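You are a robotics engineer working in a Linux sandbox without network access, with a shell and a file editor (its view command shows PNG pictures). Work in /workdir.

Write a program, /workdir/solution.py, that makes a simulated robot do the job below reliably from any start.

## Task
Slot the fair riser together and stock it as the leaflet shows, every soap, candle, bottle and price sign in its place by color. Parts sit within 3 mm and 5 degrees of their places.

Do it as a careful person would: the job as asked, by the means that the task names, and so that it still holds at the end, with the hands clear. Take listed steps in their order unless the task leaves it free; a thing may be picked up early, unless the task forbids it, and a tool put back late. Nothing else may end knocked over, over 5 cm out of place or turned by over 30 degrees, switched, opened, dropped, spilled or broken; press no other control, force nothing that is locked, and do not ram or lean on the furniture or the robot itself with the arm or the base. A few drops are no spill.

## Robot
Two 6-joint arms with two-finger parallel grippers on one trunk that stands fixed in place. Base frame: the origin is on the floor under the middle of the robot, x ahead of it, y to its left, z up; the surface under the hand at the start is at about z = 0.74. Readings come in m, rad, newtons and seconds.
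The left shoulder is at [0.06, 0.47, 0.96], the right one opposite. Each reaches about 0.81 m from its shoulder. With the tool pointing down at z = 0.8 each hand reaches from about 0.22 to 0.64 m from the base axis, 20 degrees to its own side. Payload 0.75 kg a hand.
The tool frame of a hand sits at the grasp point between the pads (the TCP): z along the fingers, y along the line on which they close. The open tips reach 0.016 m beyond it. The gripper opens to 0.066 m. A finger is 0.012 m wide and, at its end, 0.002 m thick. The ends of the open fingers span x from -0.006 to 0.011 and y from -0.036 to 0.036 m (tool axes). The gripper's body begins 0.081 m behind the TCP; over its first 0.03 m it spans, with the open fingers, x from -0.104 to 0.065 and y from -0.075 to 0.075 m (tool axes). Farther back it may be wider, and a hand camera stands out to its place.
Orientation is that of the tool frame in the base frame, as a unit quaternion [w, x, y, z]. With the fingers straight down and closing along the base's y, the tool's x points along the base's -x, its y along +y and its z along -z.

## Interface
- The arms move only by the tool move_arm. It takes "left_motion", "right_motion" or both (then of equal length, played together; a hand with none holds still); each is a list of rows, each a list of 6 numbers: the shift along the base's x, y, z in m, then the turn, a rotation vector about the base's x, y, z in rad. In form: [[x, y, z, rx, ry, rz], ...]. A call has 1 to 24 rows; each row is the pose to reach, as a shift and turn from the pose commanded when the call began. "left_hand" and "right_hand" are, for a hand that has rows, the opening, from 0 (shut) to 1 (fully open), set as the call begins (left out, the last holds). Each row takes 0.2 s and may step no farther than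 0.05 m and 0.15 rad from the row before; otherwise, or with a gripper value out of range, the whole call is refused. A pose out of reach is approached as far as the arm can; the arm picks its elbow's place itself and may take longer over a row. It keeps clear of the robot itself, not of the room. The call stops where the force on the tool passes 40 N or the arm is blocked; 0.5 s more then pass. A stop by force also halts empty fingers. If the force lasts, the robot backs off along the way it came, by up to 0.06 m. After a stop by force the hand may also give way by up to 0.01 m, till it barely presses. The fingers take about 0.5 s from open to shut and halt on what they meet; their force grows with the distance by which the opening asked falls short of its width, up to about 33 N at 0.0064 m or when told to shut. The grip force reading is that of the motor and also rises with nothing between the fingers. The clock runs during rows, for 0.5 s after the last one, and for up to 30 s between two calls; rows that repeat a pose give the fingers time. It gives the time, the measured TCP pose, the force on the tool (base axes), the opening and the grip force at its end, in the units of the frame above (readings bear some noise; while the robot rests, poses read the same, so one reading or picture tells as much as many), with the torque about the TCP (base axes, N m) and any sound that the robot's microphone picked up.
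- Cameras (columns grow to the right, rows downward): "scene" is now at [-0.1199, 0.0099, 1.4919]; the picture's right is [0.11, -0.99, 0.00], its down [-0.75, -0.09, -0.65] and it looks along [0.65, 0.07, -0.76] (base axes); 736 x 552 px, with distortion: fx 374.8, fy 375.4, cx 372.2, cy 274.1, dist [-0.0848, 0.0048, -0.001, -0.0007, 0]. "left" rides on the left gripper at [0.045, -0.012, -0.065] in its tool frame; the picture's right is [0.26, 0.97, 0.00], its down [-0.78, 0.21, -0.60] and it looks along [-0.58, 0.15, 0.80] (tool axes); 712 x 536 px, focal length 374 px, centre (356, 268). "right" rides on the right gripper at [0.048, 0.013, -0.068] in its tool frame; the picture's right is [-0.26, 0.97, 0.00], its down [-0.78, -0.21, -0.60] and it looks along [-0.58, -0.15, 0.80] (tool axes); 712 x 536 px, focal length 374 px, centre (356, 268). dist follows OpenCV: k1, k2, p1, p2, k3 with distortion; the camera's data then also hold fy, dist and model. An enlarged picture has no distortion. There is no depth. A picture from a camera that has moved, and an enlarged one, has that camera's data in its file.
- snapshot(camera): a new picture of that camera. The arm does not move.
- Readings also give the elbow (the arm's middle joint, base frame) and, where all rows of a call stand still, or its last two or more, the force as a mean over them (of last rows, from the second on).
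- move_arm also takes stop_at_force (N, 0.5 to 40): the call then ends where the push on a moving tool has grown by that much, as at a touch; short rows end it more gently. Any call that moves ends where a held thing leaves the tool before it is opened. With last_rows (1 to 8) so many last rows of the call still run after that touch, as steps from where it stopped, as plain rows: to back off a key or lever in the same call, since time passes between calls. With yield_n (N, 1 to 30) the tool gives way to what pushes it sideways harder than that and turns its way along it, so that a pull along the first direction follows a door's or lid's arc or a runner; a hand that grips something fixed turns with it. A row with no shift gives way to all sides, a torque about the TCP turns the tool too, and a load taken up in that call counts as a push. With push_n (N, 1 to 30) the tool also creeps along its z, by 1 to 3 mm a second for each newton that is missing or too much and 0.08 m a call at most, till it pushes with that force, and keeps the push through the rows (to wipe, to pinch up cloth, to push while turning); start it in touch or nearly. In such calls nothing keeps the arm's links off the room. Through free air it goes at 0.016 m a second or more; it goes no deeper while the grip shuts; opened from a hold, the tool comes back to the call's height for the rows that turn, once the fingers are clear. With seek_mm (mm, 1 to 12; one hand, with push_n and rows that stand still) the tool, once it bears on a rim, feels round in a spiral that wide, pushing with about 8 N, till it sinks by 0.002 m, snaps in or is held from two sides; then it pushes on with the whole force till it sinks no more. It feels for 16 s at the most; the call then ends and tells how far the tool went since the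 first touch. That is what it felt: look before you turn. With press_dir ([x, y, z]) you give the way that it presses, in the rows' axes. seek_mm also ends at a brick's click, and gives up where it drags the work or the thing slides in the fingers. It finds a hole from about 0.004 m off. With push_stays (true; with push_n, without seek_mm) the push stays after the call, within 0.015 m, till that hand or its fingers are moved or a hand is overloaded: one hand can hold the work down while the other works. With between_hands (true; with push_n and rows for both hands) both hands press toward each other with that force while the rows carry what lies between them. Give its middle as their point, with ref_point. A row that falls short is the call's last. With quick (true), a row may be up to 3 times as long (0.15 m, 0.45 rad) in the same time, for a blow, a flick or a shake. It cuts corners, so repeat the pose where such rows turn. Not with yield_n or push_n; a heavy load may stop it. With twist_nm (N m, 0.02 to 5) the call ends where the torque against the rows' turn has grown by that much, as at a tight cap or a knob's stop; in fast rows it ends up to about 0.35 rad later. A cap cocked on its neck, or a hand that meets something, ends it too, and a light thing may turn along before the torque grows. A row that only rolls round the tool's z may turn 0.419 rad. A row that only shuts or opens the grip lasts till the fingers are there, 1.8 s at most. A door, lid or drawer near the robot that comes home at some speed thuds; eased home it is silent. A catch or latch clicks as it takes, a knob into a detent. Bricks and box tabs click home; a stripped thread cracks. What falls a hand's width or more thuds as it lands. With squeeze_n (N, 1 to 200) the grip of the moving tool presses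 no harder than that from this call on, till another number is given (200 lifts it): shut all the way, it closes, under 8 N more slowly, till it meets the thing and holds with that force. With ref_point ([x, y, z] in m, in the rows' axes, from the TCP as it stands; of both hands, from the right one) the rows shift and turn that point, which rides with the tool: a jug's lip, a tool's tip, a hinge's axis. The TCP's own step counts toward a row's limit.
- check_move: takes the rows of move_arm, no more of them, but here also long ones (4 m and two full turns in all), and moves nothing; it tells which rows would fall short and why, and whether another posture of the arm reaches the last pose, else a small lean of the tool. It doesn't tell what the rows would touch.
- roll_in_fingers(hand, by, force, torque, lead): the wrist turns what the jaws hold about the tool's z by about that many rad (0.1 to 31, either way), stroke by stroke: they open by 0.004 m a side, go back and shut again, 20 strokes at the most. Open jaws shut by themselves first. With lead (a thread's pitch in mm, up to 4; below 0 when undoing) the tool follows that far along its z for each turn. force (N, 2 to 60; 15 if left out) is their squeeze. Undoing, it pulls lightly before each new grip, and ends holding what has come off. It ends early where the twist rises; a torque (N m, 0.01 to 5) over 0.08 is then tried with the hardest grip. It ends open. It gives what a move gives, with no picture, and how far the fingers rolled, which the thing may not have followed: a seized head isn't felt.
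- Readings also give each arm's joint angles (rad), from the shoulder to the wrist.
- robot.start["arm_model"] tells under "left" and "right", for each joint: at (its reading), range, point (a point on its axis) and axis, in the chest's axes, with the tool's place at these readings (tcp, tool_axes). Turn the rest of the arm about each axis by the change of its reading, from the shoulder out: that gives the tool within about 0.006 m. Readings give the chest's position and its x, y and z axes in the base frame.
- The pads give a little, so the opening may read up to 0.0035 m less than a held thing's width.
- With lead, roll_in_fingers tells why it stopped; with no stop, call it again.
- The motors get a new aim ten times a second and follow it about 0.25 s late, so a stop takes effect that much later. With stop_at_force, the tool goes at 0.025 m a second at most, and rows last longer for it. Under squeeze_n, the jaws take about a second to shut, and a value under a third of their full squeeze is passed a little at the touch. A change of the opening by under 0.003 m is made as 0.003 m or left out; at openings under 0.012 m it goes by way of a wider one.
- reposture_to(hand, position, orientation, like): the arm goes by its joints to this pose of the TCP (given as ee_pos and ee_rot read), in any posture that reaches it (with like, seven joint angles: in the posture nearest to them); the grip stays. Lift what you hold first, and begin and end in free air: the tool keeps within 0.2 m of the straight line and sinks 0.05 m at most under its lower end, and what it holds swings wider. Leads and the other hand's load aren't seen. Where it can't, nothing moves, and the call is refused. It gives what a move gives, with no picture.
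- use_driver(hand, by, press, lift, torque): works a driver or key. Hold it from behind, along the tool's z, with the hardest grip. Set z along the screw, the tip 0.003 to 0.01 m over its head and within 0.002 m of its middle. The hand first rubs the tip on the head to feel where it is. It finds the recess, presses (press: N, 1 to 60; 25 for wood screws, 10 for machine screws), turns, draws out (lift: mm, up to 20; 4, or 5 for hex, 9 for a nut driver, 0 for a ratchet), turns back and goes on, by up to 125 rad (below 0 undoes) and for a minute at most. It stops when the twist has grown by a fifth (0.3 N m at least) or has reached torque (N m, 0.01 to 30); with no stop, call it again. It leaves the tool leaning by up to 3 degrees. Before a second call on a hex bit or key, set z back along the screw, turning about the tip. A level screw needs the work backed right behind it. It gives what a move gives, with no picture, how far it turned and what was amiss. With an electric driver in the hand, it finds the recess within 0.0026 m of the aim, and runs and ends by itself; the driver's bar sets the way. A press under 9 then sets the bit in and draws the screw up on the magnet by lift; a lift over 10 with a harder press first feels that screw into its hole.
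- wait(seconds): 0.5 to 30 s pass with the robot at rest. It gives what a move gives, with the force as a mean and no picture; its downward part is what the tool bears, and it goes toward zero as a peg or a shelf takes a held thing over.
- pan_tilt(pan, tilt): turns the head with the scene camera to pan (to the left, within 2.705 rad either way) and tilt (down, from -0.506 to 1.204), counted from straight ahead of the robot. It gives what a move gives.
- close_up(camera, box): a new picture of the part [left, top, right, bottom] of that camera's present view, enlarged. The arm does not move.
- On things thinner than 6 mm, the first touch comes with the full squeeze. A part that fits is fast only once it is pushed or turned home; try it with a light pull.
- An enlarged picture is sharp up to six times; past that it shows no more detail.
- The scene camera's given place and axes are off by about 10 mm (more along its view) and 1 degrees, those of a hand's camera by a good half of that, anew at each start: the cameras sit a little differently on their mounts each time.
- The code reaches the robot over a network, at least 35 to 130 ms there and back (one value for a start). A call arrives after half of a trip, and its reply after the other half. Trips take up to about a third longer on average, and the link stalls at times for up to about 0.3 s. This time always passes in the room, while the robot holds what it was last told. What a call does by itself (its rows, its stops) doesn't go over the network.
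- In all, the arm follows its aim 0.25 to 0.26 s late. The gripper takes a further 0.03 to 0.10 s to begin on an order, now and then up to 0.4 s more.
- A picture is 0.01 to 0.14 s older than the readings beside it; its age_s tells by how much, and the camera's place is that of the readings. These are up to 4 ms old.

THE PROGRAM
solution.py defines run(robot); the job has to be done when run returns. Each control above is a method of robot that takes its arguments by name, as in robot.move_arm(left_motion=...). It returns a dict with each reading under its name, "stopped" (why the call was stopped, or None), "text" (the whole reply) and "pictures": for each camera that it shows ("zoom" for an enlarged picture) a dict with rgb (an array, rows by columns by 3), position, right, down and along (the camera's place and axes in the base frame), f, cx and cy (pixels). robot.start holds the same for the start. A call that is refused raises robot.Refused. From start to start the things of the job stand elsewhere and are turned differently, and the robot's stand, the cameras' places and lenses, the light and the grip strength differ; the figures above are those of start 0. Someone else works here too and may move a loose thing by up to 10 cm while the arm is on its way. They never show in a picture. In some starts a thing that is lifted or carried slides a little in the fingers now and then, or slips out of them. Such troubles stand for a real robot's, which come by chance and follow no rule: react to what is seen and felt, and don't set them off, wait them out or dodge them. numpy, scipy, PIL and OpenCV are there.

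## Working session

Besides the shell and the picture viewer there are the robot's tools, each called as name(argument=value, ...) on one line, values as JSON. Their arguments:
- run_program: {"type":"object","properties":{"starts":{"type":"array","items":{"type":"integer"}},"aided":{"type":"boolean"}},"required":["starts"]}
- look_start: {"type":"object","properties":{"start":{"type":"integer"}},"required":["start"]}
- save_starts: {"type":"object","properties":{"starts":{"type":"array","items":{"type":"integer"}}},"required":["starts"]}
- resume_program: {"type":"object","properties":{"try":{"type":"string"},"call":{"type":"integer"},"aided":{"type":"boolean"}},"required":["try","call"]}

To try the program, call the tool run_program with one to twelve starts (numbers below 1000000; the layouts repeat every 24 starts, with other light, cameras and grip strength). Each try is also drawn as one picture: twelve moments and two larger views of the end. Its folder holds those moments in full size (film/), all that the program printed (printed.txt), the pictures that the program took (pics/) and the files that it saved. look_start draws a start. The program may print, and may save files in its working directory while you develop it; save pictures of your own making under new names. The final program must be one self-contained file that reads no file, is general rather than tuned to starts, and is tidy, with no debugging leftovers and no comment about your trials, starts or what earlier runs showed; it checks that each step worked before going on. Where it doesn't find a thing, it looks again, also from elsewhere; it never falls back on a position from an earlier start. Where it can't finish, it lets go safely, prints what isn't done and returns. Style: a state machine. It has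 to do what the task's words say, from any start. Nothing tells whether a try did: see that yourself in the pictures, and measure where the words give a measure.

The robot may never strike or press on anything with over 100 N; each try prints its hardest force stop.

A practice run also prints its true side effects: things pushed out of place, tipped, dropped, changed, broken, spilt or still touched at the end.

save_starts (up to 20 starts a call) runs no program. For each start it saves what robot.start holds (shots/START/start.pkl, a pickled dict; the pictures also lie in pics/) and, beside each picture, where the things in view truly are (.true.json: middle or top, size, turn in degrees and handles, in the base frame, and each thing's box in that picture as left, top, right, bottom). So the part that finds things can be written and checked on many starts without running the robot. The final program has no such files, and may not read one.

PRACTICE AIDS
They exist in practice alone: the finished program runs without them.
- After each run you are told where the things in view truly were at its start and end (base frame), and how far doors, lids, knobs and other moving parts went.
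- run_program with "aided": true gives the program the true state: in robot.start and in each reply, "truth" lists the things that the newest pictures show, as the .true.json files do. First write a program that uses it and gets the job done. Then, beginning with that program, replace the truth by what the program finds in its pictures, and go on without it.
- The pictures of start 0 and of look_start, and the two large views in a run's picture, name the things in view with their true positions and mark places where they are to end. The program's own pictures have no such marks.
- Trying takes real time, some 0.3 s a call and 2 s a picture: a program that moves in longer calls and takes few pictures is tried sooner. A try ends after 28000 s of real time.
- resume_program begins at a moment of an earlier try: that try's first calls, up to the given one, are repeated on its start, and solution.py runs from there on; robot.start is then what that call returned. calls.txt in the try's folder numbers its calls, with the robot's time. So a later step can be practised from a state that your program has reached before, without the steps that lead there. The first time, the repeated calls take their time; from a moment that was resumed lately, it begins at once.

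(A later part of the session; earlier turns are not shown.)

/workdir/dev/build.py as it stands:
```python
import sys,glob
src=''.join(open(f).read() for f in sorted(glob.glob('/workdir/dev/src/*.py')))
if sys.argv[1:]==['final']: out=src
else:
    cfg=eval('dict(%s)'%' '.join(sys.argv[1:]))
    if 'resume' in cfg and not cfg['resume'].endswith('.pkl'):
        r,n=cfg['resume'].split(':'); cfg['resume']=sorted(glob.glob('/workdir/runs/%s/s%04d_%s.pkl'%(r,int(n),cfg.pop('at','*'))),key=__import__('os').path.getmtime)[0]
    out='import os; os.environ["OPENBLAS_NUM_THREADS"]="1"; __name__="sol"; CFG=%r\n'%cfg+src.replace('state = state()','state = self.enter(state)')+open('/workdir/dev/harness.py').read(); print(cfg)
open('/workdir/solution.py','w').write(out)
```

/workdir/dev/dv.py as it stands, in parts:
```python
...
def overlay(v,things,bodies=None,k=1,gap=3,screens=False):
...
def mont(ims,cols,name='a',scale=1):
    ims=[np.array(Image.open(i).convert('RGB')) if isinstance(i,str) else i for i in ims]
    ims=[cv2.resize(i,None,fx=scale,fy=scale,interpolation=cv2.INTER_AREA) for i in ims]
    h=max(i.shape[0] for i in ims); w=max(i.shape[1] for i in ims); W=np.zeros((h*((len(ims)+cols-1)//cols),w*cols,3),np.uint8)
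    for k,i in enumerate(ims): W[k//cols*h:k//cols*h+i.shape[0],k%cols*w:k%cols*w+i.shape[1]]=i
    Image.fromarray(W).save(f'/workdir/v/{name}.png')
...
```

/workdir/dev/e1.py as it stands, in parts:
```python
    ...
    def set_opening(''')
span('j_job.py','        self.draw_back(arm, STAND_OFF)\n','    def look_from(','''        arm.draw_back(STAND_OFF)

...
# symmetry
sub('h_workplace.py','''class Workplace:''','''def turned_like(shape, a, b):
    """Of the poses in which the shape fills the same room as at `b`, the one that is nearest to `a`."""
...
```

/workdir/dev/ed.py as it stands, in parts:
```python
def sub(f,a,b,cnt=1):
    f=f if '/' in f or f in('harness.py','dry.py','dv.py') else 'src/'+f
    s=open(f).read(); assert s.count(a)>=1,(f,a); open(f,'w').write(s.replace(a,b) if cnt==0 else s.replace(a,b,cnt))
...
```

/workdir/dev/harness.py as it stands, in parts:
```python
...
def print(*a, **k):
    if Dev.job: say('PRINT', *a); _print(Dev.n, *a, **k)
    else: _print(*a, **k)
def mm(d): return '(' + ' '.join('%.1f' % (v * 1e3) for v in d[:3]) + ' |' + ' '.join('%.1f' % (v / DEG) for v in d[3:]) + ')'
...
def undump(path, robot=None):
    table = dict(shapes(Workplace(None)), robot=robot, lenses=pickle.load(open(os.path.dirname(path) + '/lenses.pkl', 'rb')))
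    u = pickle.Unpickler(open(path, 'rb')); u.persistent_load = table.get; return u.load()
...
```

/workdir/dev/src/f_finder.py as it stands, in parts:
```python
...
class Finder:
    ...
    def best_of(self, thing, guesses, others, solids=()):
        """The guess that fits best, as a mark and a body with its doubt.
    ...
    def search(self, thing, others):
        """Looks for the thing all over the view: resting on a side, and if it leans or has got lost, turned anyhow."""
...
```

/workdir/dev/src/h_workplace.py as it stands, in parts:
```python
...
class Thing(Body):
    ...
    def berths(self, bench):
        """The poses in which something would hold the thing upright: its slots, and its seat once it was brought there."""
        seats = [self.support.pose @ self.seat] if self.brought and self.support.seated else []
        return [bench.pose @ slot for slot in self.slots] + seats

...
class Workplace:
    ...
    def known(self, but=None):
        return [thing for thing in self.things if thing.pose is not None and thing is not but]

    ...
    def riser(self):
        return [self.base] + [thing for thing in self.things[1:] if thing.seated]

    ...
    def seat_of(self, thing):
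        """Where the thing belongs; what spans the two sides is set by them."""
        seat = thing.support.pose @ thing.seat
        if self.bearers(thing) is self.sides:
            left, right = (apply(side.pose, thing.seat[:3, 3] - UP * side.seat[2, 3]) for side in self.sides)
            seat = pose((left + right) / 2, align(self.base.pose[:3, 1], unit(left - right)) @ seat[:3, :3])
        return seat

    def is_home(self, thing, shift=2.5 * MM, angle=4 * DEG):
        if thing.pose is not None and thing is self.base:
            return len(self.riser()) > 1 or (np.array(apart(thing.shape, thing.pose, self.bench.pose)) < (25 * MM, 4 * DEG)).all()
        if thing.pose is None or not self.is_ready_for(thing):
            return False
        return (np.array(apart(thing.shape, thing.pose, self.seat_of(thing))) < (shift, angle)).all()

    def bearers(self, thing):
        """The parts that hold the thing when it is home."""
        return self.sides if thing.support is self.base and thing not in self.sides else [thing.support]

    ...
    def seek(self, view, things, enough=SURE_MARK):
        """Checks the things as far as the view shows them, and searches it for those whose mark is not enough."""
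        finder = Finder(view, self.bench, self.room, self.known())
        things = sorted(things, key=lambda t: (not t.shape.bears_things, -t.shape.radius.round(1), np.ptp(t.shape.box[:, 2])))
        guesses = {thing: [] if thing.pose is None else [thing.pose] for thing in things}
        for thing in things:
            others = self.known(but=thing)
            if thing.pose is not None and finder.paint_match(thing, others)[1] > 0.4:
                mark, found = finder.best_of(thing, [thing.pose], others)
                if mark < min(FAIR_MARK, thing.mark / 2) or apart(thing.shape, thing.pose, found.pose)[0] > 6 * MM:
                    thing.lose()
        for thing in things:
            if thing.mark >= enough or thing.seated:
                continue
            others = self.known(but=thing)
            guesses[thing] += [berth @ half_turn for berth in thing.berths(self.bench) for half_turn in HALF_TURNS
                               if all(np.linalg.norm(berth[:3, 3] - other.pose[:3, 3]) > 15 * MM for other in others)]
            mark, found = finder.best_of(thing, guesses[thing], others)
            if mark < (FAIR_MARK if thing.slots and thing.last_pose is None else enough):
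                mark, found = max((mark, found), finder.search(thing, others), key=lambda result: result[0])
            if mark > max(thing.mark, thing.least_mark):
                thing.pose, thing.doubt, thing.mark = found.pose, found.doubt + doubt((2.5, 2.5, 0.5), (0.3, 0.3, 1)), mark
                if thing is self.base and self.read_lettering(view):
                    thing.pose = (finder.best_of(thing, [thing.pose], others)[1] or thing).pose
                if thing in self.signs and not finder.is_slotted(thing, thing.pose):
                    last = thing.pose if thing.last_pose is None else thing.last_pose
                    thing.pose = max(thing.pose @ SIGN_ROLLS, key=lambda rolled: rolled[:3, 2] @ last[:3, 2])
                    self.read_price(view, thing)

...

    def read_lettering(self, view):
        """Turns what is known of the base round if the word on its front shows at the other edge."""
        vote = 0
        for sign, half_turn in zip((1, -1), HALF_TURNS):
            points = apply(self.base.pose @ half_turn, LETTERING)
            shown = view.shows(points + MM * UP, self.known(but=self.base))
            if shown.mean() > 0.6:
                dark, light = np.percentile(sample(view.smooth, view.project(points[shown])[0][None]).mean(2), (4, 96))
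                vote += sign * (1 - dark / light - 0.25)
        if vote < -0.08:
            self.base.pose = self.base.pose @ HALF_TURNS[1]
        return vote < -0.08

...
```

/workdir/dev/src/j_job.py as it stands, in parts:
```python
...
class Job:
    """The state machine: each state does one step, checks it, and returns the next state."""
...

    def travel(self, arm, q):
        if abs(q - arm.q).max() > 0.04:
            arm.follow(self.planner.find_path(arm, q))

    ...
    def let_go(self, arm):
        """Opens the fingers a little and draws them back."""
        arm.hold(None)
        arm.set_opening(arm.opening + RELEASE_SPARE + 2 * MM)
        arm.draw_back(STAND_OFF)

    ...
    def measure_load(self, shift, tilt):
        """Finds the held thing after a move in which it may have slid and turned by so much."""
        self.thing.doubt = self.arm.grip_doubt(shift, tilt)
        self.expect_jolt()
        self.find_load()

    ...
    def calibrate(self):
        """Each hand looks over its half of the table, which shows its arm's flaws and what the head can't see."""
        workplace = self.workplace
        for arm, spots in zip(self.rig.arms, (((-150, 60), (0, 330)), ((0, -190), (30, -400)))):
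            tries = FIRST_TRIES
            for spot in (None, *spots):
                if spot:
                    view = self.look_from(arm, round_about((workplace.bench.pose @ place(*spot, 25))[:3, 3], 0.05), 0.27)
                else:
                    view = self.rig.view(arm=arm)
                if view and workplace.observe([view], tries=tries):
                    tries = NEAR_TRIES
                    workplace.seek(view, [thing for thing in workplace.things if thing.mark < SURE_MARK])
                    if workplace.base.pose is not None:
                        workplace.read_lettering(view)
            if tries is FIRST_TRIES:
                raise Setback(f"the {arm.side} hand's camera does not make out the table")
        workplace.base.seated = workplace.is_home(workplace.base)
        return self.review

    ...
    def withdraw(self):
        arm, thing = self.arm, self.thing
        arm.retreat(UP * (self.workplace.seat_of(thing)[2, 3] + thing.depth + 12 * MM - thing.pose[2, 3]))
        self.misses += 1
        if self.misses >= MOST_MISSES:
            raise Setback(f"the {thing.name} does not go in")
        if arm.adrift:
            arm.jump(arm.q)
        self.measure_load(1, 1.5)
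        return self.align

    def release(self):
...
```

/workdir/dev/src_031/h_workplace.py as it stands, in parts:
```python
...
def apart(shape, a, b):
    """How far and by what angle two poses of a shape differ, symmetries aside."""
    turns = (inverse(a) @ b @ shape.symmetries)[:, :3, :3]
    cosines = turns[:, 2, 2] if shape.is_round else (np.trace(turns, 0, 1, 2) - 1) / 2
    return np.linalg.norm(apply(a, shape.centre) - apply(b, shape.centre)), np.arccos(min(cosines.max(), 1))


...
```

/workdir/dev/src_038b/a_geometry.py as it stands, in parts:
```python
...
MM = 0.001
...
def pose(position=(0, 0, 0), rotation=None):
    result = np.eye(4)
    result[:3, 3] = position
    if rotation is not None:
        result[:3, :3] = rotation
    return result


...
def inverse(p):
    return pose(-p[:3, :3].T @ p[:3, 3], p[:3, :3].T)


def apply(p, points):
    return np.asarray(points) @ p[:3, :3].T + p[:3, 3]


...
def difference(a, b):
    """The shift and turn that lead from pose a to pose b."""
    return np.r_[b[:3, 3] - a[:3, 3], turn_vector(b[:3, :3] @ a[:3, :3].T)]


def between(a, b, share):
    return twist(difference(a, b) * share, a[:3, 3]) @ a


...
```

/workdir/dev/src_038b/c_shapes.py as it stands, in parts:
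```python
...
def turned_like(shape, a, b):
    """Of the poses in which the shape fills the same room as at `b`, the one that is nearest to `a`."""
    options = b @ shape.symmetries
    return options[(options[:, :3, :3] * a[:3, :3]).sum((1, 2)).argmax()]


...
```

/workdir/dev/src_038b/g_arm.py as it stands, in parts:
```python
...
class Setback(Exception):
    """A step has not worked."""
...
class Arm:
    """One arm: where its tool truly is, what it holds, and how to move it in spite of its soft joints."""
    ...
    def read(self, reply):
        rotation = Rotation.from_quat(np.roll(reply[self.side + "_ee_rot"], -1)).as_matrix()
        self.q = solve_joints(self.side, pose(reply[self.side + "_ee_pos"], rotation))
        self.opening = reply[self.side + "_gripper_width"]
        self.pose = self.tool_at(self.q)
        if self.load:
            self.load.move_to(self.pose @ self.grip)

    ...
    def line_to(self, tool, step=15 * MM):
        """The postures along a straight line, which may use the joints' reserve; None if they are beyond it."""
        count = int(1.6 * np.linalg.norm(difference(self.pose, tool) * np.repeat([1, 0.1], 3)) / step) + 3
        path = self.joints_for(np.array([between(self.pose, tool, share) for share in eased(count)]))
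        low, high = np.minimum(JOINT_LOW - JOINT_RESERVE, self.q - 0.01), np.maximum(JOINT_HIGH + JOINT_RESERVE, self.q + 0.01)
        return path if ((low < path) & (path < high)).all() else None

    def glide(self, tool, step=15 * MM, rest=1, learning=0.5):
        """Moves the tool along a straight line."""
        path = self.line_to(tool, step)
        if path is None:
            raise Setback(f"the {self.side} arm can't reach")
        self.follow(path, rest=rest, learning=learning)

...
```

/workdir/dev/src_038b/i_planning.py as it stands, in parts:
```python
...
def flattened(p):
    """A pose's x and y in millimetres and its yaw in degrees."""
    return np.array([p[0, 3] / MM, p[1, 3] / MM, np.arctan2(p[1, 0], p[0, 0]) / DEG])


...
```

```bash
cd /workdir/dev; sed -n 60,235p src/g_arm.py; grep -n "feet" src/c_shapes.py src/d_parts.py; grep -n "def turned_like" -A8 src/*.py; grep -n "lookalikes" src/c_shapes.py src/d_parts.py
```

```text
    def tool_at(self, q, flaws=None):
        """The true tool pose; the flaws are offsets of the joints, of the shoulder and of the tool."""
        flaws = self.flaws if flaws is None else flaws
        return pose(flaws[6:9]) @ forward(self.side, q + flaws[:6]) @ pose(flaws[9:12], turn(flaws[12:]))

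    def joints_for(self, tool):
        bare = pose(-self.flaws[6:9]) @ tool @ inverse(pose(self.flaws[9:12], turn(self.flaws[12:])))
        return solve_joints(self.side, bare) - self.flaws[:6]

    def sensitivity(self):
        tool = self.tool_at(self.q)
        return np.array([difference(tool, self.tool_at(self.q, self.flaws + step)) for step in 1e-5 * np.eye(15)]).T / 1e-5

    def unknown(self, views, mistrust):
        """The doubt about the tool's pose, shared by its camera's views and its load."""
        effect = self.sensitivity()
        members = [self] + [view for view in views if view.arm is self] + ([self.load] if self.load else [])
        flaw_doubt = self.flaw_doubt + mistrust * FLAW_DOUBT
        return Unknown(members, self.pose[:3, 3], effect @ flaw_doubt @ effect.T + doubt(0.02, 0.005))

    def learn(self, unknown, mistrust, sure):
        """Updates the flaws from a fit that has moved the tool's pose; only a sure fit lessens the doubt."""
        self.flaw_doubt = self.flaw_doubt + mistrust * FLAW_DOUBT
        gain = self.flaw_doubt @ self.sensitivity().T @ np.linalg.inv(unknown.prior)
        for _ in range(3):
            self.flaws = self.flaws + gain @ difference(self.tool_at(self.q), self.pose)
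        self.flaw_doubt = self.flaw_doubt - sure * gain @ (unknown.prior - unknown.covariance) @ gain.T
        self.pose = self.tool_at(self.q)
        self.hold(self.load)

    def hold(self, thing):
        self.load, self.grip = thing, inverse(self.pose) @ thing.pose if thing else None

    def grip_doubt(self, shift, tilt, give=1.0):
        """The doubt about the load, which can slide and turn between the pads but hardly otherwise."""
        spread = doubt((shift, 0.5 * give, shift), (1.2 * give, tilt, 1.2 * give))
        return doubt_about(self.load, apply(self.pose, PINCH_POINT), self.pose[:3, :3], spread)

    def has_lost_load(self):
        return self.load is not None and self.opening < SHUT

    def bodies(self, q=None):
        q = self.q if q is None else q
        _, places, axes = chain(self.side, q + self.flaws[:6])
        shoulder, elbow, wrist = places[1:4] + self.flaws[6:9]
        return hand_bodies(self.side, self.tool_at(q), self.opening) + [
            Body("forearm", FOREARM_SHAPE, frame(wrist, elbow - wrist, axes[4])),
            Body("upper arm", UPPER_ARM_SHAPE, frame(shoulder, elbow - shoulder, axes[1]))]

    def gaps(self, q, openings, bodies, load=None, enough=0.03):
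        """How clear of the bodies, and of itself, the arm is in each of many postures."""
        tools = self.tool_at(q)
        points, radii = hand_points(self.side, tools, openings)
        places = chain(self.side, q + self.flaws[:6])[1] + self.flaws[6:9]
        forearm = places[:, 3:4] + (places[:, 2:3] - places[:, 3:4]) * FOREARM_SPHERES[:, :1] / FOREARM
        points, radii = np.hstack([points, forearm]), np.r_[radii, FOREARM_SPHERES[:, 1]]
        own = [Body("hand", HANDS[self.side], np.eye(4))]
        if load:
            own.append(Body("load", load.shape, self.grip))
            probes = apply(self.grip, load.shape.probes) @ tools[:, :3, :3].swapaxes(1, 2) + tools[:, None, :3, 3]
            points, radii = np.hstack([points, probes]), np.r_[radii, np.full(probes.shape[1], 2 * MM)]
        folded = (forearm[:, 1:] - tools[:, None, :3, 3]) @ tools[:, :3, :3]
        as_read = points + (forward(self.side, q) - tools)[:, None, :3, 3]
        return np.min([clearance(points, radii, bodies, enough), clearance(as_read, radii, [DECK], enough),
                       clearance(folded, FOREARM_SPHERES[1:, 1] - 15 * MM, own, enough)], 0)

    def jump(self, q):
        """Goes to a posture through free air, after which the motors' aim is known."""
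        sag, play = joint_drag(self.side, q)
        tool = forward(self.side, q - sag)
        self.rig.call("reposture_to", hand=self.side, position=tool[:3, 3].tolist(), like=np.insert(q, 2, 0).tolist(),
                      orientation=np.roll(Rotation.from_matrix(tool[:3, :3]).as_quat(), 1).tolist())
        self.aim, self.lean, self.adrift = q - sag, np.clip((q - self.q) / play, -1, 1), False
        self.bias = np.zeros(6)

    def rows_needed(self, a, b, pace):
        step = np.linalg.norm(difference(forward(self.side, a), forward(self.side, b)).reshape(2, 3), axis=1)
        return int(max(*(step / ROW_LIMITS), abs(b - a).max() / 0.15) / pace) + 1

    def send(self, aims, **options):
        """Sends the motors' aims as rows; a stop is a setback."""
        rows, last = [], self.aim
        for aim in aims:
            count = self.rows_needed(last, aim, 1)
            rows, last = rows + list(np.linspace(last, aim, count + 1)[1:]), aim
        for batch in np.array_split(rows, (len(rows) - 1) // 24 + 1):
            origin = forward(self.side, self.aim)
            options[self.side + "_motion"] = [difference(origin, tool).tolist() for tool in forward(self.side, batch)]
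            reply = self.rig.call("move_arm", **options)
            self.aim = batch[-1]
            if reply["stopped"] or "out of reach" in reply["text"]:
                self.aim, self.lean, self.adrift = self.q, np.zeros(6), True
                raise Setback(f"the {self.side} arm stopped: {reply['stopped'] or 'out of reach'}")
            if self.load and abs(self.opening - self.width) > 2 * MM:
                raise Setback(f"the {self.load.name} has slipped: the fingers are {self.opening / MM:.0f} mm apart")

    def follow(self, path, pace=0.9, rest=1, learning=0.5):
        """Moves through postures, aiming beyond them by the joints' sag and friction and by a learnt bias."""
        aims, q = [], self.q
        travel = np.minimum(abs(np.diff([q, *path], axis=0)).sum(0), 0.6)
        self.flaw_doubt[range(6), range(6)] += (0.003 * travel) ** 2 + 0.0002 ** 2
        for goal in path:
            for step in np.linspace(q, goal, self.rows_needed(q, goal, pace) + 1)[1:]:
                sag, play = joint_drag(self.side, step)
                self.lean, q = np.clip(self.lean + (step - q) / 0.001, -1, 1), step
                aims.append(q - sag + play * self.lean + self.bias)
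        self.send(aims + aims[-1:] * rest)
        self.bias = np.clip(self.bias + learning * (abs(self.lean) == 1) * (q - self.q), -0.06, 0.06)
        self.adrift |= abs(self.bias).max() > 0.015

    def line_to(self, tool, step=15 * MM):
        """The postures along a straight line, which may use the joints' reserve; None if they are beyond it."""
        count = int(1.6 * np.linalg.norm(difference(self.pose, tool) * np.repeat([1, 0.1], 3)) / step) + 3
        path = self.joints_for(np.array([between(self.pose, tool, share) for share in eased(count)]))
        low, high = np.minimum(JOINT_LOW - JOINT_RESERVE, self.q - 0.01), np.maximum(JOINT_HIGH + JOINT_RESERVE, self.q + 0.01)
        return path if ((low < path) & (path < high)).all() else None

    def glide(self, tool, step=15 * MM, rest=1, learning=0.5):
        """Moves the tool along a straight line."""
        path = self.line_to(tool, step)
        if path is None:
            raise Setback(f"the {self.side} arm can't reach")
        self.follow(path, rest=rest, learning=learning)

    def retreat(self, shift):
        """Shifts the tool as far that way as the arm reaches."""
        for share in (1, 0.7, 0.4):
            path = self.line_to(shifted(self.pose, shift * share))
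            if path is not None:
                return self.follow(path, rest=0, learning=0)

    def draw_back(self, distance):
        self.retreat(-distance * self.pose[:3, 2])

    def settle(self, tool, learning):
        """Rises and comes down to the pose ever more slowly, every joint sliding one way, which is repeatable."""
        q, raised = self.joints_for(np.array([tool, shifted(tool, UP * 14 * MM)]))
        if min(q[2], raised[2]) < STRAIGHT_ELBOW or self.line_to(tool) is None:
            raise Setback(f"the {self.side} arm can't reach")
        stroke = q - raised
        stroke = np.sign(stroke + 0.002) * np.maximum(abs(stroke), LEAST_STROKE)
        self.follow(q - np.outer(np.r_[1, np.linspace(1, 0, 12) ** 2], stroke), 0.5, 1, learning)

    def nudge(self, shift):
        """Shifts the aim slowly and leaves the joints leaning on their friction as they are."""
        count = int(np.linalg.norm(shift) / (1.5 * MM)) + 2
        self.send(self.aim + np.outer(np.r_[eased(count), 1], self.joints_for(shifted(self.pose, shift)) - self.q))

    def move_by_feel(self, rows, **options):
        """Leaves it to the robot's sense of force where the rows end."""
        before = self.q
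        reply = self.rig.call("move_arm", **options, **{self.side + "_motion": rows})
        self.aim, self.lean, self.adrift = self.q if reply["stopped"] else self.aim + self.q - before, np.zeros(6), True

    def feel_round(self):
        self.move_by_feel([[0] * 6] * 3, push_n=6, seek_mm=3, press_dir=[0, 0, -1])

    def touch_down(self):
        self.move_by_feel([[0, 0, -depth, 0, 0, 0] for depth in np.linspace(0.01, self.pose[2, 3] - TRAY_TOP, 24).tolist()],
                          stop_at_force=8)

    def set_opening(self, opening):
        share = float(np.clip(opening / FULL_OPENING, 0, 1))
        self.send([self.aim] * 3, **{self.side + "_hand": share})


class Rig:
    """The robot: two arms and the cameras."""

    def __init__(self, robot):
        self.robot = robot
        self.lenses = robot.start["pictures"]
        self.head = camera_pose(self.lenses["scene"])
        self.arms = [Arm(self, side, robot.start) for side in MIRROR]

    def call(self, name, **arguments):
src/c_shapes.py:63:        self.feet = np.zeros((1, 3))
src/c_shapes.py:175:    def set_feet(self, x0, x1):
src/c_shapes.py:177:        self.feet = np.outer((x0, x1), AHEAD) * MM
src/d_parts.py:71:    shape.set_feet(-72.5, 67.5)
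src/d_parts.py:98:    shape.set_feet(-136, 136)
src/d_parts.py:109:    shape.set_feet(-136, 136)
src/d_parts.py:121:    shape.set_feet(-21, 21)
src/d_parts.py:137:    shape.set_feet(-23, 23)
src/c_shapes.py:253:def turned_like(shape, a, b):
src/c_shapes.py-254-    """Of the poses in which the shape fills the same room as at `b`, the one that is nearest to `a`."""
src/c_shapes.py-255-    options = b @ shape.symmetries
src/c_shapes.py-256-    return options[(options[:, :3, :3] * a[:3, :3]).sum((1, 2)).argmax()]
src/c_shapes.py-257-
src/c_shapes.py-258-
src/c_shapes.py-259-def clearance(points, margins, bodies, enough=0.02):
src/c_shapes.py-260-    """For each row of points, its least distance from the bodies beyond the points' margins."""
src/c_shapes.py-261-    flat = np.ascontiguousarray(points.reshape(-1, 3).T)
src/c_shapes.py:61:        self.symmetries = self.lookalikes = np.eye(4)[None]
src/c_shapes.py:173:        self.lookalikes = np.array([np.eye(4), twist(np.r_[0, 0, 0, 90 * DEG * LEFT], self.centre)])
```

```bash
cd /workdir/dev; cat > t53.py <<'E'
import glob,re,math
D={'shelf':(12,136),'header':(42,136),'rail':(25,136),'side':(11,65)}
n=0
for f in sorted(glob.glob('/workdir/runs/03[3-9]_start*/log.txt')):
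    L=open(f).read().split('\n')
    for i,l in enumerate(L):
        m=re.search(r'WITHDRAW (.*?) (left|right)  cpu',l)
        if not m: continue
        k=m.group(1).split()[-1]
        if k not in D: continue
        for j in range(i+1,min(i+7,len(L))):
            t=re.search(r'to seat \((\S+) (\S+) (\S+) \|(\S+) (\S+) (\S+)\)',L[j])
            if t:
                v=list(map(float,t.groups())); low=v[2]-D[k][1]*abs(math.sin(math.radians(v[4 if k=='side' else 3]))); n+=1
                if low<D[k][0]+2:
                    nxt=[re.sub(r'\[.*?\] ','',x).split()[0] for x in L[j:j+90] if re.search(r'\] [A-Z_]{4,} ',x)][:7]
                    print(f[14:-8],l[:12],m.group(1),'low %.1f'%low,v,nxt)
                break
print(n)
E
python t53.py | cut -c1-230
```

```text
035_start37 [ 312   578] header low 12.3 [-1.7, -0.6, 16.3, -1.7, 2.6, -0.1] ['ALIGN', 'PRINT', 'RECOVER', 'INSPECT', 'PRINT', 'RECOVER', 'INSPECT']
037_start89 [ 130   289] left side low 12.1 [4.8, 4.7, 14.1, -3.6, 1.8, 1.3] ['ALIGN', 'INSERT', 'WITHDRAW', 'ALIGN', 'INSERT', 'WITHDRAW']
039_start118 [ 363   692] soap shelf low 0.9 [0.1, -2.6, 14.2, -5.6, 0.2, -0.1] ['ALIGN', 'PUT_AWAY', 'SET_DOWN', 'TEXT', 'PRINT', 'RECOVER', 'REVIEW']
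43
```

```bash
cd /workdir/dev; python - <<'E'
from ed import *
H='h_workplace.py'; J='j_job.py'
sub(J,'''    def travel(self, arm, q):
        if abs''','''    def leave_if_hooked(self, arm):
        """A load with a foot still in its seat would drag the riser along, so it is laid down there, to be taken anew."""
        thing, workplace = arm.load, self.workplace
        if thing and thing.brought and all(part.pose is not None for part in (thing.support, *workplace.bearers(thing))):
            seat = turned_like(thing.shape, thing.pose, workplace.seat_of(thing))
            feet = apply(thing.pose, thing.shape.feet) - apply(seat, thing.shape.feet)
            if ((abs(feet[:, :2]).max(1) < 8 * MM) & (feet[:, 2] < thing.depth - 6 * MM)).any():
                rim = thing.depth - 2 * MM
                arm.glide(between(seat, thing.pose, rim / max(rim, feet[:, 2].max())) @ inverse(arm.grip), learning=0)
                self.let_go(arm)
                raise Setback(f"the {thing.name} is hooked in its seat")

    def travel(self, arm, q):
        self.leave_if_hooked(arm)
        if abs''')
sub(J,'''        self.measure_load(1, 1.5)
        return self.align''','''        self.measure_load(1, 1.5)
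        self.leave_if_hooked(arm)
        return self.align''')
sub(H,"if self.brought and self.support.seated else []","if self.brought and self.support.pose is not None else []")
sub(H,"""            return len(self.riser()) > 1 or (np.array""","""            return self.is_built_on() or (np.array""")
sub(H,'''    def is_home(self, thing''','''    def is_built_on(self):
        return any(side.brought for side in self.sides)

    def is_home(self, thing''')
sub(H,'''                if thing is self.base and self.read_lettering(view):
                    thing.pose = (finder.best_of(thing, [thing.pose], others)[1] or thing).pose
''','''                if thing is self.base and self.orient_base(view):
                    thing.pose = (finder.best_of(thing, [thing.pose], others)[1] or thing).pose
''')
sub(H,'''    def read_lettering(self, view):
        """Turns what is known of the base round if the word on its front shows at the other edge."""
        vote = 0
''','''    def orient_base(self, view):
        """Turns what is known of the base round if the word on its front shows at the other edge.

        Once it is built on, it is known to face the robot.
        """
        vote = 10 * self.base.pose[0, 0] * self.is_built_on()
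''')
sub(J,"workplace.read_lettering(view)","workplace.orient_base(view)")
E
grep -n "read_lettering\|def between" -A3 harness.py src/a_geometry.py dry.py | cut -c1-170; sed -i 's/read_lettering/orient_base/g' harness.py; cat dry.py | head -70
```

```text
harness.py:56:@wrap(Workplace, 'read_lettering')
harness.py-57-def _(g, self, view):
harness.py-58-    r = g(self, view)
harness.py-59-    if r: say('   letters FLIP')
--
src/a_geometry.py:92:def between(a, b, share):
src/a_geometry.py-93-    return twist(difference(a, b) * share, a[:3, 3]) @ a
src/a_geometry.py-94-
src/a_geometry.py-95-
--
dry.py:23:Workplace.observe=observe; Workplace.panorama=lambda s:1; Workplace.seek=lambda *a,**k:None; Workplace.read_lettering=Workplace.read_price=lambda *a:False; Job.
dry.py-24-JOB=[None]
dry.py-25-fp=Planner.find_path
dry.py-26-def find_path(self,arm,goal):
# the state machine on true layouts, without robot or pictures
from dv import *
from p4 import layout
import dv
G=dv.__dict__
rng=np.random.default_rng(1); LOG=[]; T=[0]
def sync(a):
    a.pose=a.tool_at(a.q)
    if a.load: a.load.move_to(a.pose@a.grip)
def follow(self,path,pace=0.9,rest=1,learning=0):
    q=self.q
    for g in path: T[0]+=0.2*self.rows_needed(q,g,pace); q=g
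    T[0]+=0.7+0.2*rest; self.q=q+rng.normal(0,0.002,6); sync(self)
def nudge(self,s): self.q=self.joints_for(shifted(self.pose,s)); sync(self); T[0]+=1.3
def opening(self,o): self.opening=min(o,FULL_OPENING) if o>0 else JOB[0].hold.widths[0]-0.0004; T[0]+=1.3
def jump(self,q): self.q=q; self.adrift=False; sync(self)
Arm.follow,Arm.nudge,Arm.set_opening,Arm.jump=follow,nudge,opening,jump
Rig.view=lambda *a,**k: 1
def observe(self,views,loose=(),*a,**k):
    for arm in self.rig.arms:
        if arm.load in loose: arm.load.pose=twist(np.r_[rng.normal(0,0.0003,3),rng.normal(0,0.003,3)],arm.pose[:3,3])@arm.load.pose; arm.hold(arm.load)
    return 1
Workplace.observe=observe; Workplace.panorama=lambda s:1; Workplace.seek=lambda *a,**k:None; Workplace.read_lettering=Workplace.read_price=lambda *a:False; Job.lies_as_expected=lambda s:True
JOB=[None]
fp=Planner.find_path
def find_path(self,arm,goal):
    t0=time.time(); p=fp(self,arm,goal); q=np.vstack([np.linspace(a,b,20) for a,b in zip([arm.q,*p],p)])
    g=arm.gaps(q,arm.opening,self.workplace.obstacles(arm,but=arm.load),arm.load); ends=min(g[0],g[-1])
    if time.time()-t0>3 or g.min()<min(ends-0.003,0.008): LOG.append('{path %.0fs gap %.0f/%.0f}'%(time.time()-t0,g.min()*1e3,ends*1e3))
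    return p
Planner.find_path=find_path
def enter(self,state):
    n=state.__name__
    B0=self.workplace.base.pose; r=state()
    if n=='plan' and (not LOG or self.thing is not LAST[0]): LOG.append('\n  '*V+'| '+''.join(x[:2] for x in self.thing.name.split())); LAST[0]=self.thing
    if n=='tow':
        LOG.append('t')
        if r==self.tow:
            h=self.hold.tools[0]; p0=apply(B0@h,PINCH_POINT); p1=apply(self.arm.pose,PINCH_POINT); u=unit((p0-B0[:3,3])*(1,1,0)); L=0.148+TRUE_AXLE; B=B0
            for k in range(20):
                u=B[:3,:3]@unit(apply(h,PINCH_POINT)*(1,1,0)); d=(p1-p0)*(1,1,0)/20*0.85; B=twist(np.r_[d,0,0,np.cross(u,d)[2]/L],apply(B@h,PINCH_POINT))@B
            self.thing.pose=B
        if V: LOG.append(str(flattened(inverse(self.workplace.bench.pose)@self.thing.pose).round()))
    if n=='grasp': LOG.append(self.arm.side[0].upper()+('!' if 'side' in self.thing.name and self.hold.widths[0]>0.02 else ''))
    if n in('set_down','put_away','recover','report'): LOG.append(n)
    if n=='bring': LOG.append('%.0f'%self.planner.seat_costs(self.arm,self.thing,Holds([inverse(self.arm.grip)],[self.arm.width],[0])).min())
    return r if sum(self.setbacks.values())<15 and not (V and n=='choose' and self.due is not self.workplace.base) else None
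Job.enter=enter; LAST=[None]; V=int(os.environ.get('V',0)); TRUE_AXLE=float(os.environ.get('AX',0.14))
G['print']=lambda *a: LOG.append('<<'+' '.join(a)+'>>')
if sys.argv[0].endswith('dry.py'):
  for st in [int(a) for a in sys.argv[1:]] or range(24):
    job=JOB[0]=layout(st); LOG.clear(); T[0]=0; t0=time.time(); job.workplace.base.seated=job.workplace.is_home(job.workplace.base)
    for t in job.workplace.things:
        t.mark=1
        if t.pose is None: t.pose=job.workplace.seat_of(t); t.pose[2,3]=3; t.seated=True
    job.run(job.review); sys.stdout.write('%d sim %.0f cpu %.0f '%(st,T[0],time.time()-t0)+' '.join(LOG)+'\n'); sys.stdout.flush()
```

```bash
cd /workdir/dev; cat > t54.py <<'E'
from dv import *
def seekcase(f):
    w,views,things,k=undump(f); v=views[0]; v.rgb=cv2.imdecode(v.rgb,1); return w,v,things,k
w,v,things,k=seekcase('/workdir/runs/039_start118/k0374.pkl')
for rep in range(2):
    w.seek(v,things,**k)
    for t in w.things[:6]: print(t.name,'%.2f'%t.mark,t.seated,t.pose is not None and (flattened(t.pose).round(1),t.pose[2,2].round(2)),w.is_home(t))
mont([overlay(v,w.known())[:,300:1300]],1)
E
python t54.py; ls ../runs/039_start118 | grep "^s03[67]"
```

```text
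base 0.24 False (array([498.7, 239.1,  25.1]), np.float64(1.0)) True
left side 0.44 False (array([443.8, 357.7,  25.2]), np.float64(1.0)) False
right side 0.35 False (array([559.1, 111. ,  25.1]), np.float64(1.0)) False
soap shelf 0.81 False (array([445.5, 208.2, -65.1]), np.float64(1.0)) False
candle shelf 0.69 False (array([383. , 590.6,  -2.6]), np.float64(0.98)) False
bottle shelf 0.83 False (array([381.5, 396. ,  21.8]), np.float64(1.0)) False
base 0.33 False (array([498.6, 239.3,  24.8]), np.float64(1.0)) True
left side 0.44 False (array([443.8, 357.7,  25.2]), np.float64(1.0)) False
right side 0.35 False (array([559.1, 111. ,  25.1]), np.float64(1.0)) False
soap shelf 0.81 False (array([445.5, 208.2, -65.1]), np.float64(1.0)) False
candle shelf 0.69 False (array([383. , 590.6,  -2.6]), np.float64(0.98)) False
bottle shelf 0.83 False (array([381.5, 396. ,  21.8]), np.float64(1.0)) False
s0363_withdraw.pkl
s0366_align.pkl
s0366_put_away.pkl
s0366_set_down.pkl
s0367_recover.pkl
s0369_review.pkl
s0374_choose.pkl
s0374_locate.pkl
```

View /workdir/v/a.png

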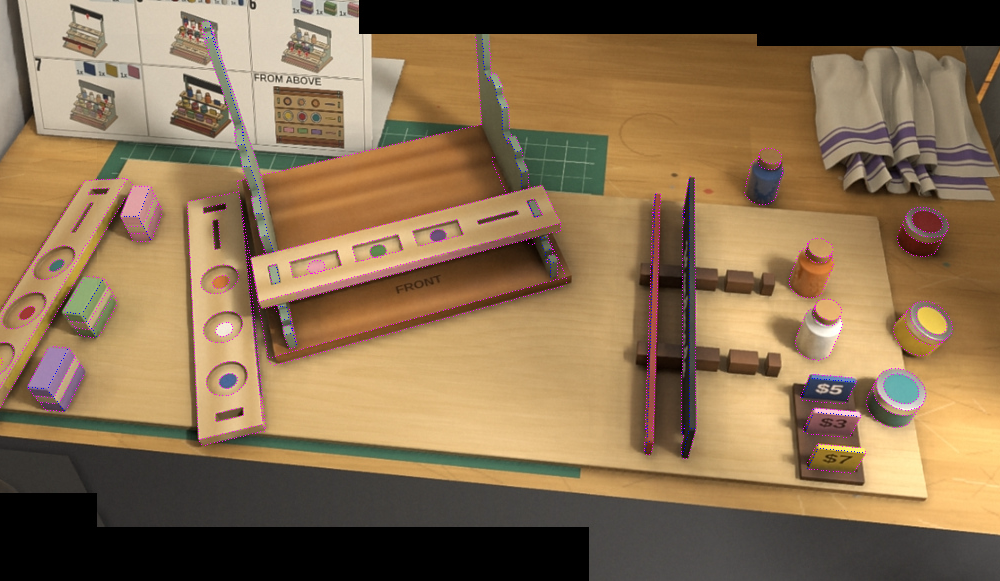

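```bash
cd /workdir/dev; python - <<'E'
from ed import *
H='h_workplace.py'
sub(H,'''    def is_built_on(self):
        return any(side.brought for side in self.sides)

''','')
sub(H,'''            return self.is_built_on() or (np.array''','''            built_on = any(apart(side.shape, side.pose, self.seat_of(side))[0] < 10 * MM for side in self.sides if side.pose is not None)
            return built_on or (np.array''')
sub(H,"vote = 10 * self.base.pose[0, 0] * self.is_built_on()","vote = 10 * self.base.pose[0, 0] * any(side.brought for side in self.sides)")
sub(H,"Once it is built on, it is known","Once the building has begun, it is known")
E
sed -i 's/read_lettering/orient_base/g' dry.py; cat > t55.py <<'E'
from dv import *
LOG=[]
Arm.glide=lambda s,tool,**k: LOG.append('glide %s ok %s'%(mm(difference(s.pose,tool)),s.line_to(tool) is not None))
Job.let_go=lambda s,a: LOG.append('let go')
n=0
fs=[f for r in ('035_start37','03[789]_start*') for k in ('bring','set_down','hand_over','inspect') for f in glob.glob('/workdir/runs/%s/s*_%s.pkl'%(r,k))]+glob.glob('/workdir/runs/039*/s0366_align.pkl')+glob.glob('/workdir/runs/035_start37/s031*_align.pkl')
for f in sorted(fs):
    try: job=undump(f)[0]
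    except Exception as e: continue
    for arm in job.rig.arms:
        LOG.clear(); n+=bool(arm.load)
        try: job.leave_if_hooked(arm)
        except Setback as e: print(f[14:],e,LOG)
print(n)
E
python t55.py | cut -c1-200; python t54.py | head -3
```

```text
035_start37/s0314_align.pkl the header is hooked in its seat ['glide (0.0 -0.0 0.0 |0.0 -0.0 -0.0) ok True', 'let go']
035_start37/s0327_inspect.pkl the header is hooked in its seat ['glide (-0.0 -0.0 0.0 |-0.0 0.0 0.0) ok True', 'let go']
039_start118/s0366_align.pkl the soap shelf is hooked in its seat ['glide (-0.0 -0.2 -14.5 |3.6 -0.1 0.0) ok True', 'let go']
039_start118/s0366_set_down.pkl the soap shelf is hooked in its seat ['glide (-0.0 -0.2 -14.5 |3.6 -0.1 0.0) ok True', 'let go']
688
base 0.24 False (array([498.7, 239.1,  25.1]), np.float64(1.0)) True
left side 0.44 False (array([443.8, 357.7,  25.2]), np.float64(1.0)) False
right side 0.35 False (array([559.1, 111. ,  25.1]), np.float64(1.0)) False
```

```bash
cd /workdir/dev; cat dryall.sh; (python dry.py 22 0 3 | cut -c1-330 > /tmp/d1 & python dry.py 7 1 | cut -c1-330 > /tmp/d2; wait; cat /tmp/d1 /tmp/d2)
```

```text
(timeout 570 python dry.py $(seq 0 2 23) > d1.txt 2>&1 &) ; timeout 570 python dry.py $(seq 1 2 23) > d2.txt 2>&1; while pgrep -f "python dry.py" >/dev/null; do sleep 1; done; cat d1.txt d2.txt | sort -n | sed 's/set_down/s/g; s/put_away/P/g; s/ t/t/g; s/ | / /g; s/ sim / /; s/ cpu [0-9]*//'
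22 sim 2050 cpu 53 | bosh L put_away set_down | piso L put_away set_down | grso L put_away set_down | puso L put_away set_down | ba L t t t t t t L t t t t t L t t t t L t t L t t | lesi R L! 0 | risi R 1 | bosh L put_away set_down | sosh L 0 | cash L 0 | bosh L 0 | he L 0 | ra L 2 | blbo R set_down L 0 | whbo R set_down L 0 | o
0 sim 1392 cpu 18 | lesi R L! 1 | risi R 1 | sosh L 0 | cash L 0 | bosh L set_down L 2 | he R L 2 | ra R 2 | blbo R set_down L 0 | whbo R set_down L 0 | orbo R 1 | yeca R set_down L 0 | reca R 2 | teca R 1 | piso L 0 | grso L 1 | puso L 1 | blsi R 3 | yesi R 1 | pisi R 0
3 sim 1301 cpu 20 | lesi L 2 | risi R L! 8 | sosh L 0 | cash L 0 | bosh L 1 | he L 1 | ra L 2 | blbo R set_down L 0 | whbo R set_down L 0 | orbo R set_down L 0 | yeca R set_down L 0 | reca R set_down L 0 | teca R set_down L 0 | piso L 0 | grso L 1 | puso L 1 | blsi R L 1 | yesi R L 1 | pisi R 2
7 sim 2262 cpu 62 | bosh L put_away set_down | piso L put_away set_down | grso L put_away set_down | puso L put_away set_down | ba L t t t t t t t t L t t t t L t t t t t L t t t L t t t | lesi L 2 | risi R L! 1 | bosh L put_away set_down | sosh L 0 | cash L 0 | bosh L set_down L 1 | he L 1 | ra L 3 | blbo R set_down L 0 | whbo 
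1 sim 1376 cpu 21 | lesi R L! 2 | risi R 2 | sosh L 0 | cash L 0 | bosh L R L 7 | he R L 1 | ra R 3 | blbo R set_down L 0 | whbo R set_down L 0 | orbo R set_down L 0 | yeca R set_down L 0 | reca R set_down L 0 | teca R set_down L 1 | piso L 0 | grso L 1 | puso L 1 | blsi R L 1 | yesi R 4 | pisi R 2
```

```bash
cd /workdir/dev; cp -r src src_040; python build.py final; cd ..; python -c "
import ast,sys,re
s=open('solution.py').read(); t=ast.parse(s)
names={n.name for n in ast.walk(t) if isinstance(n,(ast.FunctionDef,ast.ClassDef))}|{x.id for n in t.body if isinstance(n,ast.Assign) for y in n.targets for x in ast.walk(y) if isinstance(x,ast.Name)}
print('unused',[n for n in names if len(re.findall(r'\b'+n+r'\b',s))<2 and not n.startswith('__')])
print(len(s.split('\n')),max(map(len,s.split('\n'))))
import solution; print(solution.run)
"; grep -n "open(\|pickle\|print(\|CFG\|TODO\|sleep" solution.py; sed -n 1,32p solution.py
```

```text
unused []
2606 139
<function run at 0x7fd898cd53a0>
2168:                print(f"{state.__name__}: {setback}")
2600:        print("Not done:", ", ".join(thing.name for thing in self.workplace.things if not thing.seated))
"""Slots the fair riser together and stocks it as the leaflet shows.

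Every part has a model whose edges are fitted to the pictures; the same fits show where the arms truly are.
The state machine (Job) surveys the table and then takes each part through

    review, choose, locate, plan, approach, grasp, route, bring, align, insert, release.

On the way it may tow the base into place, hand a part over or set it down to take it anew.
A step that fails its check raises Setback and leads to recover; after too many of them the job is given up.
"""
import heapq
import itertools
from collections import Counter, namedtuple
from contextlib import suppress
from functools import cache, cached_property, partial

import cv2
import numpy as np
from scipy.sparse.csgraph import shortest_path
from scipy.spatial import ConvexHull
from scipy.spatial.distance import cdist
from scipy.spatial.transform import Rotation

MM = 0.001
DEG = np.pi / 180
AHEAD, LEFT, UP = np.eye(3)
RANDOM = np.random.default_rng(0)


# ---------------------------------------------------------------- poses

def unit(v):
```

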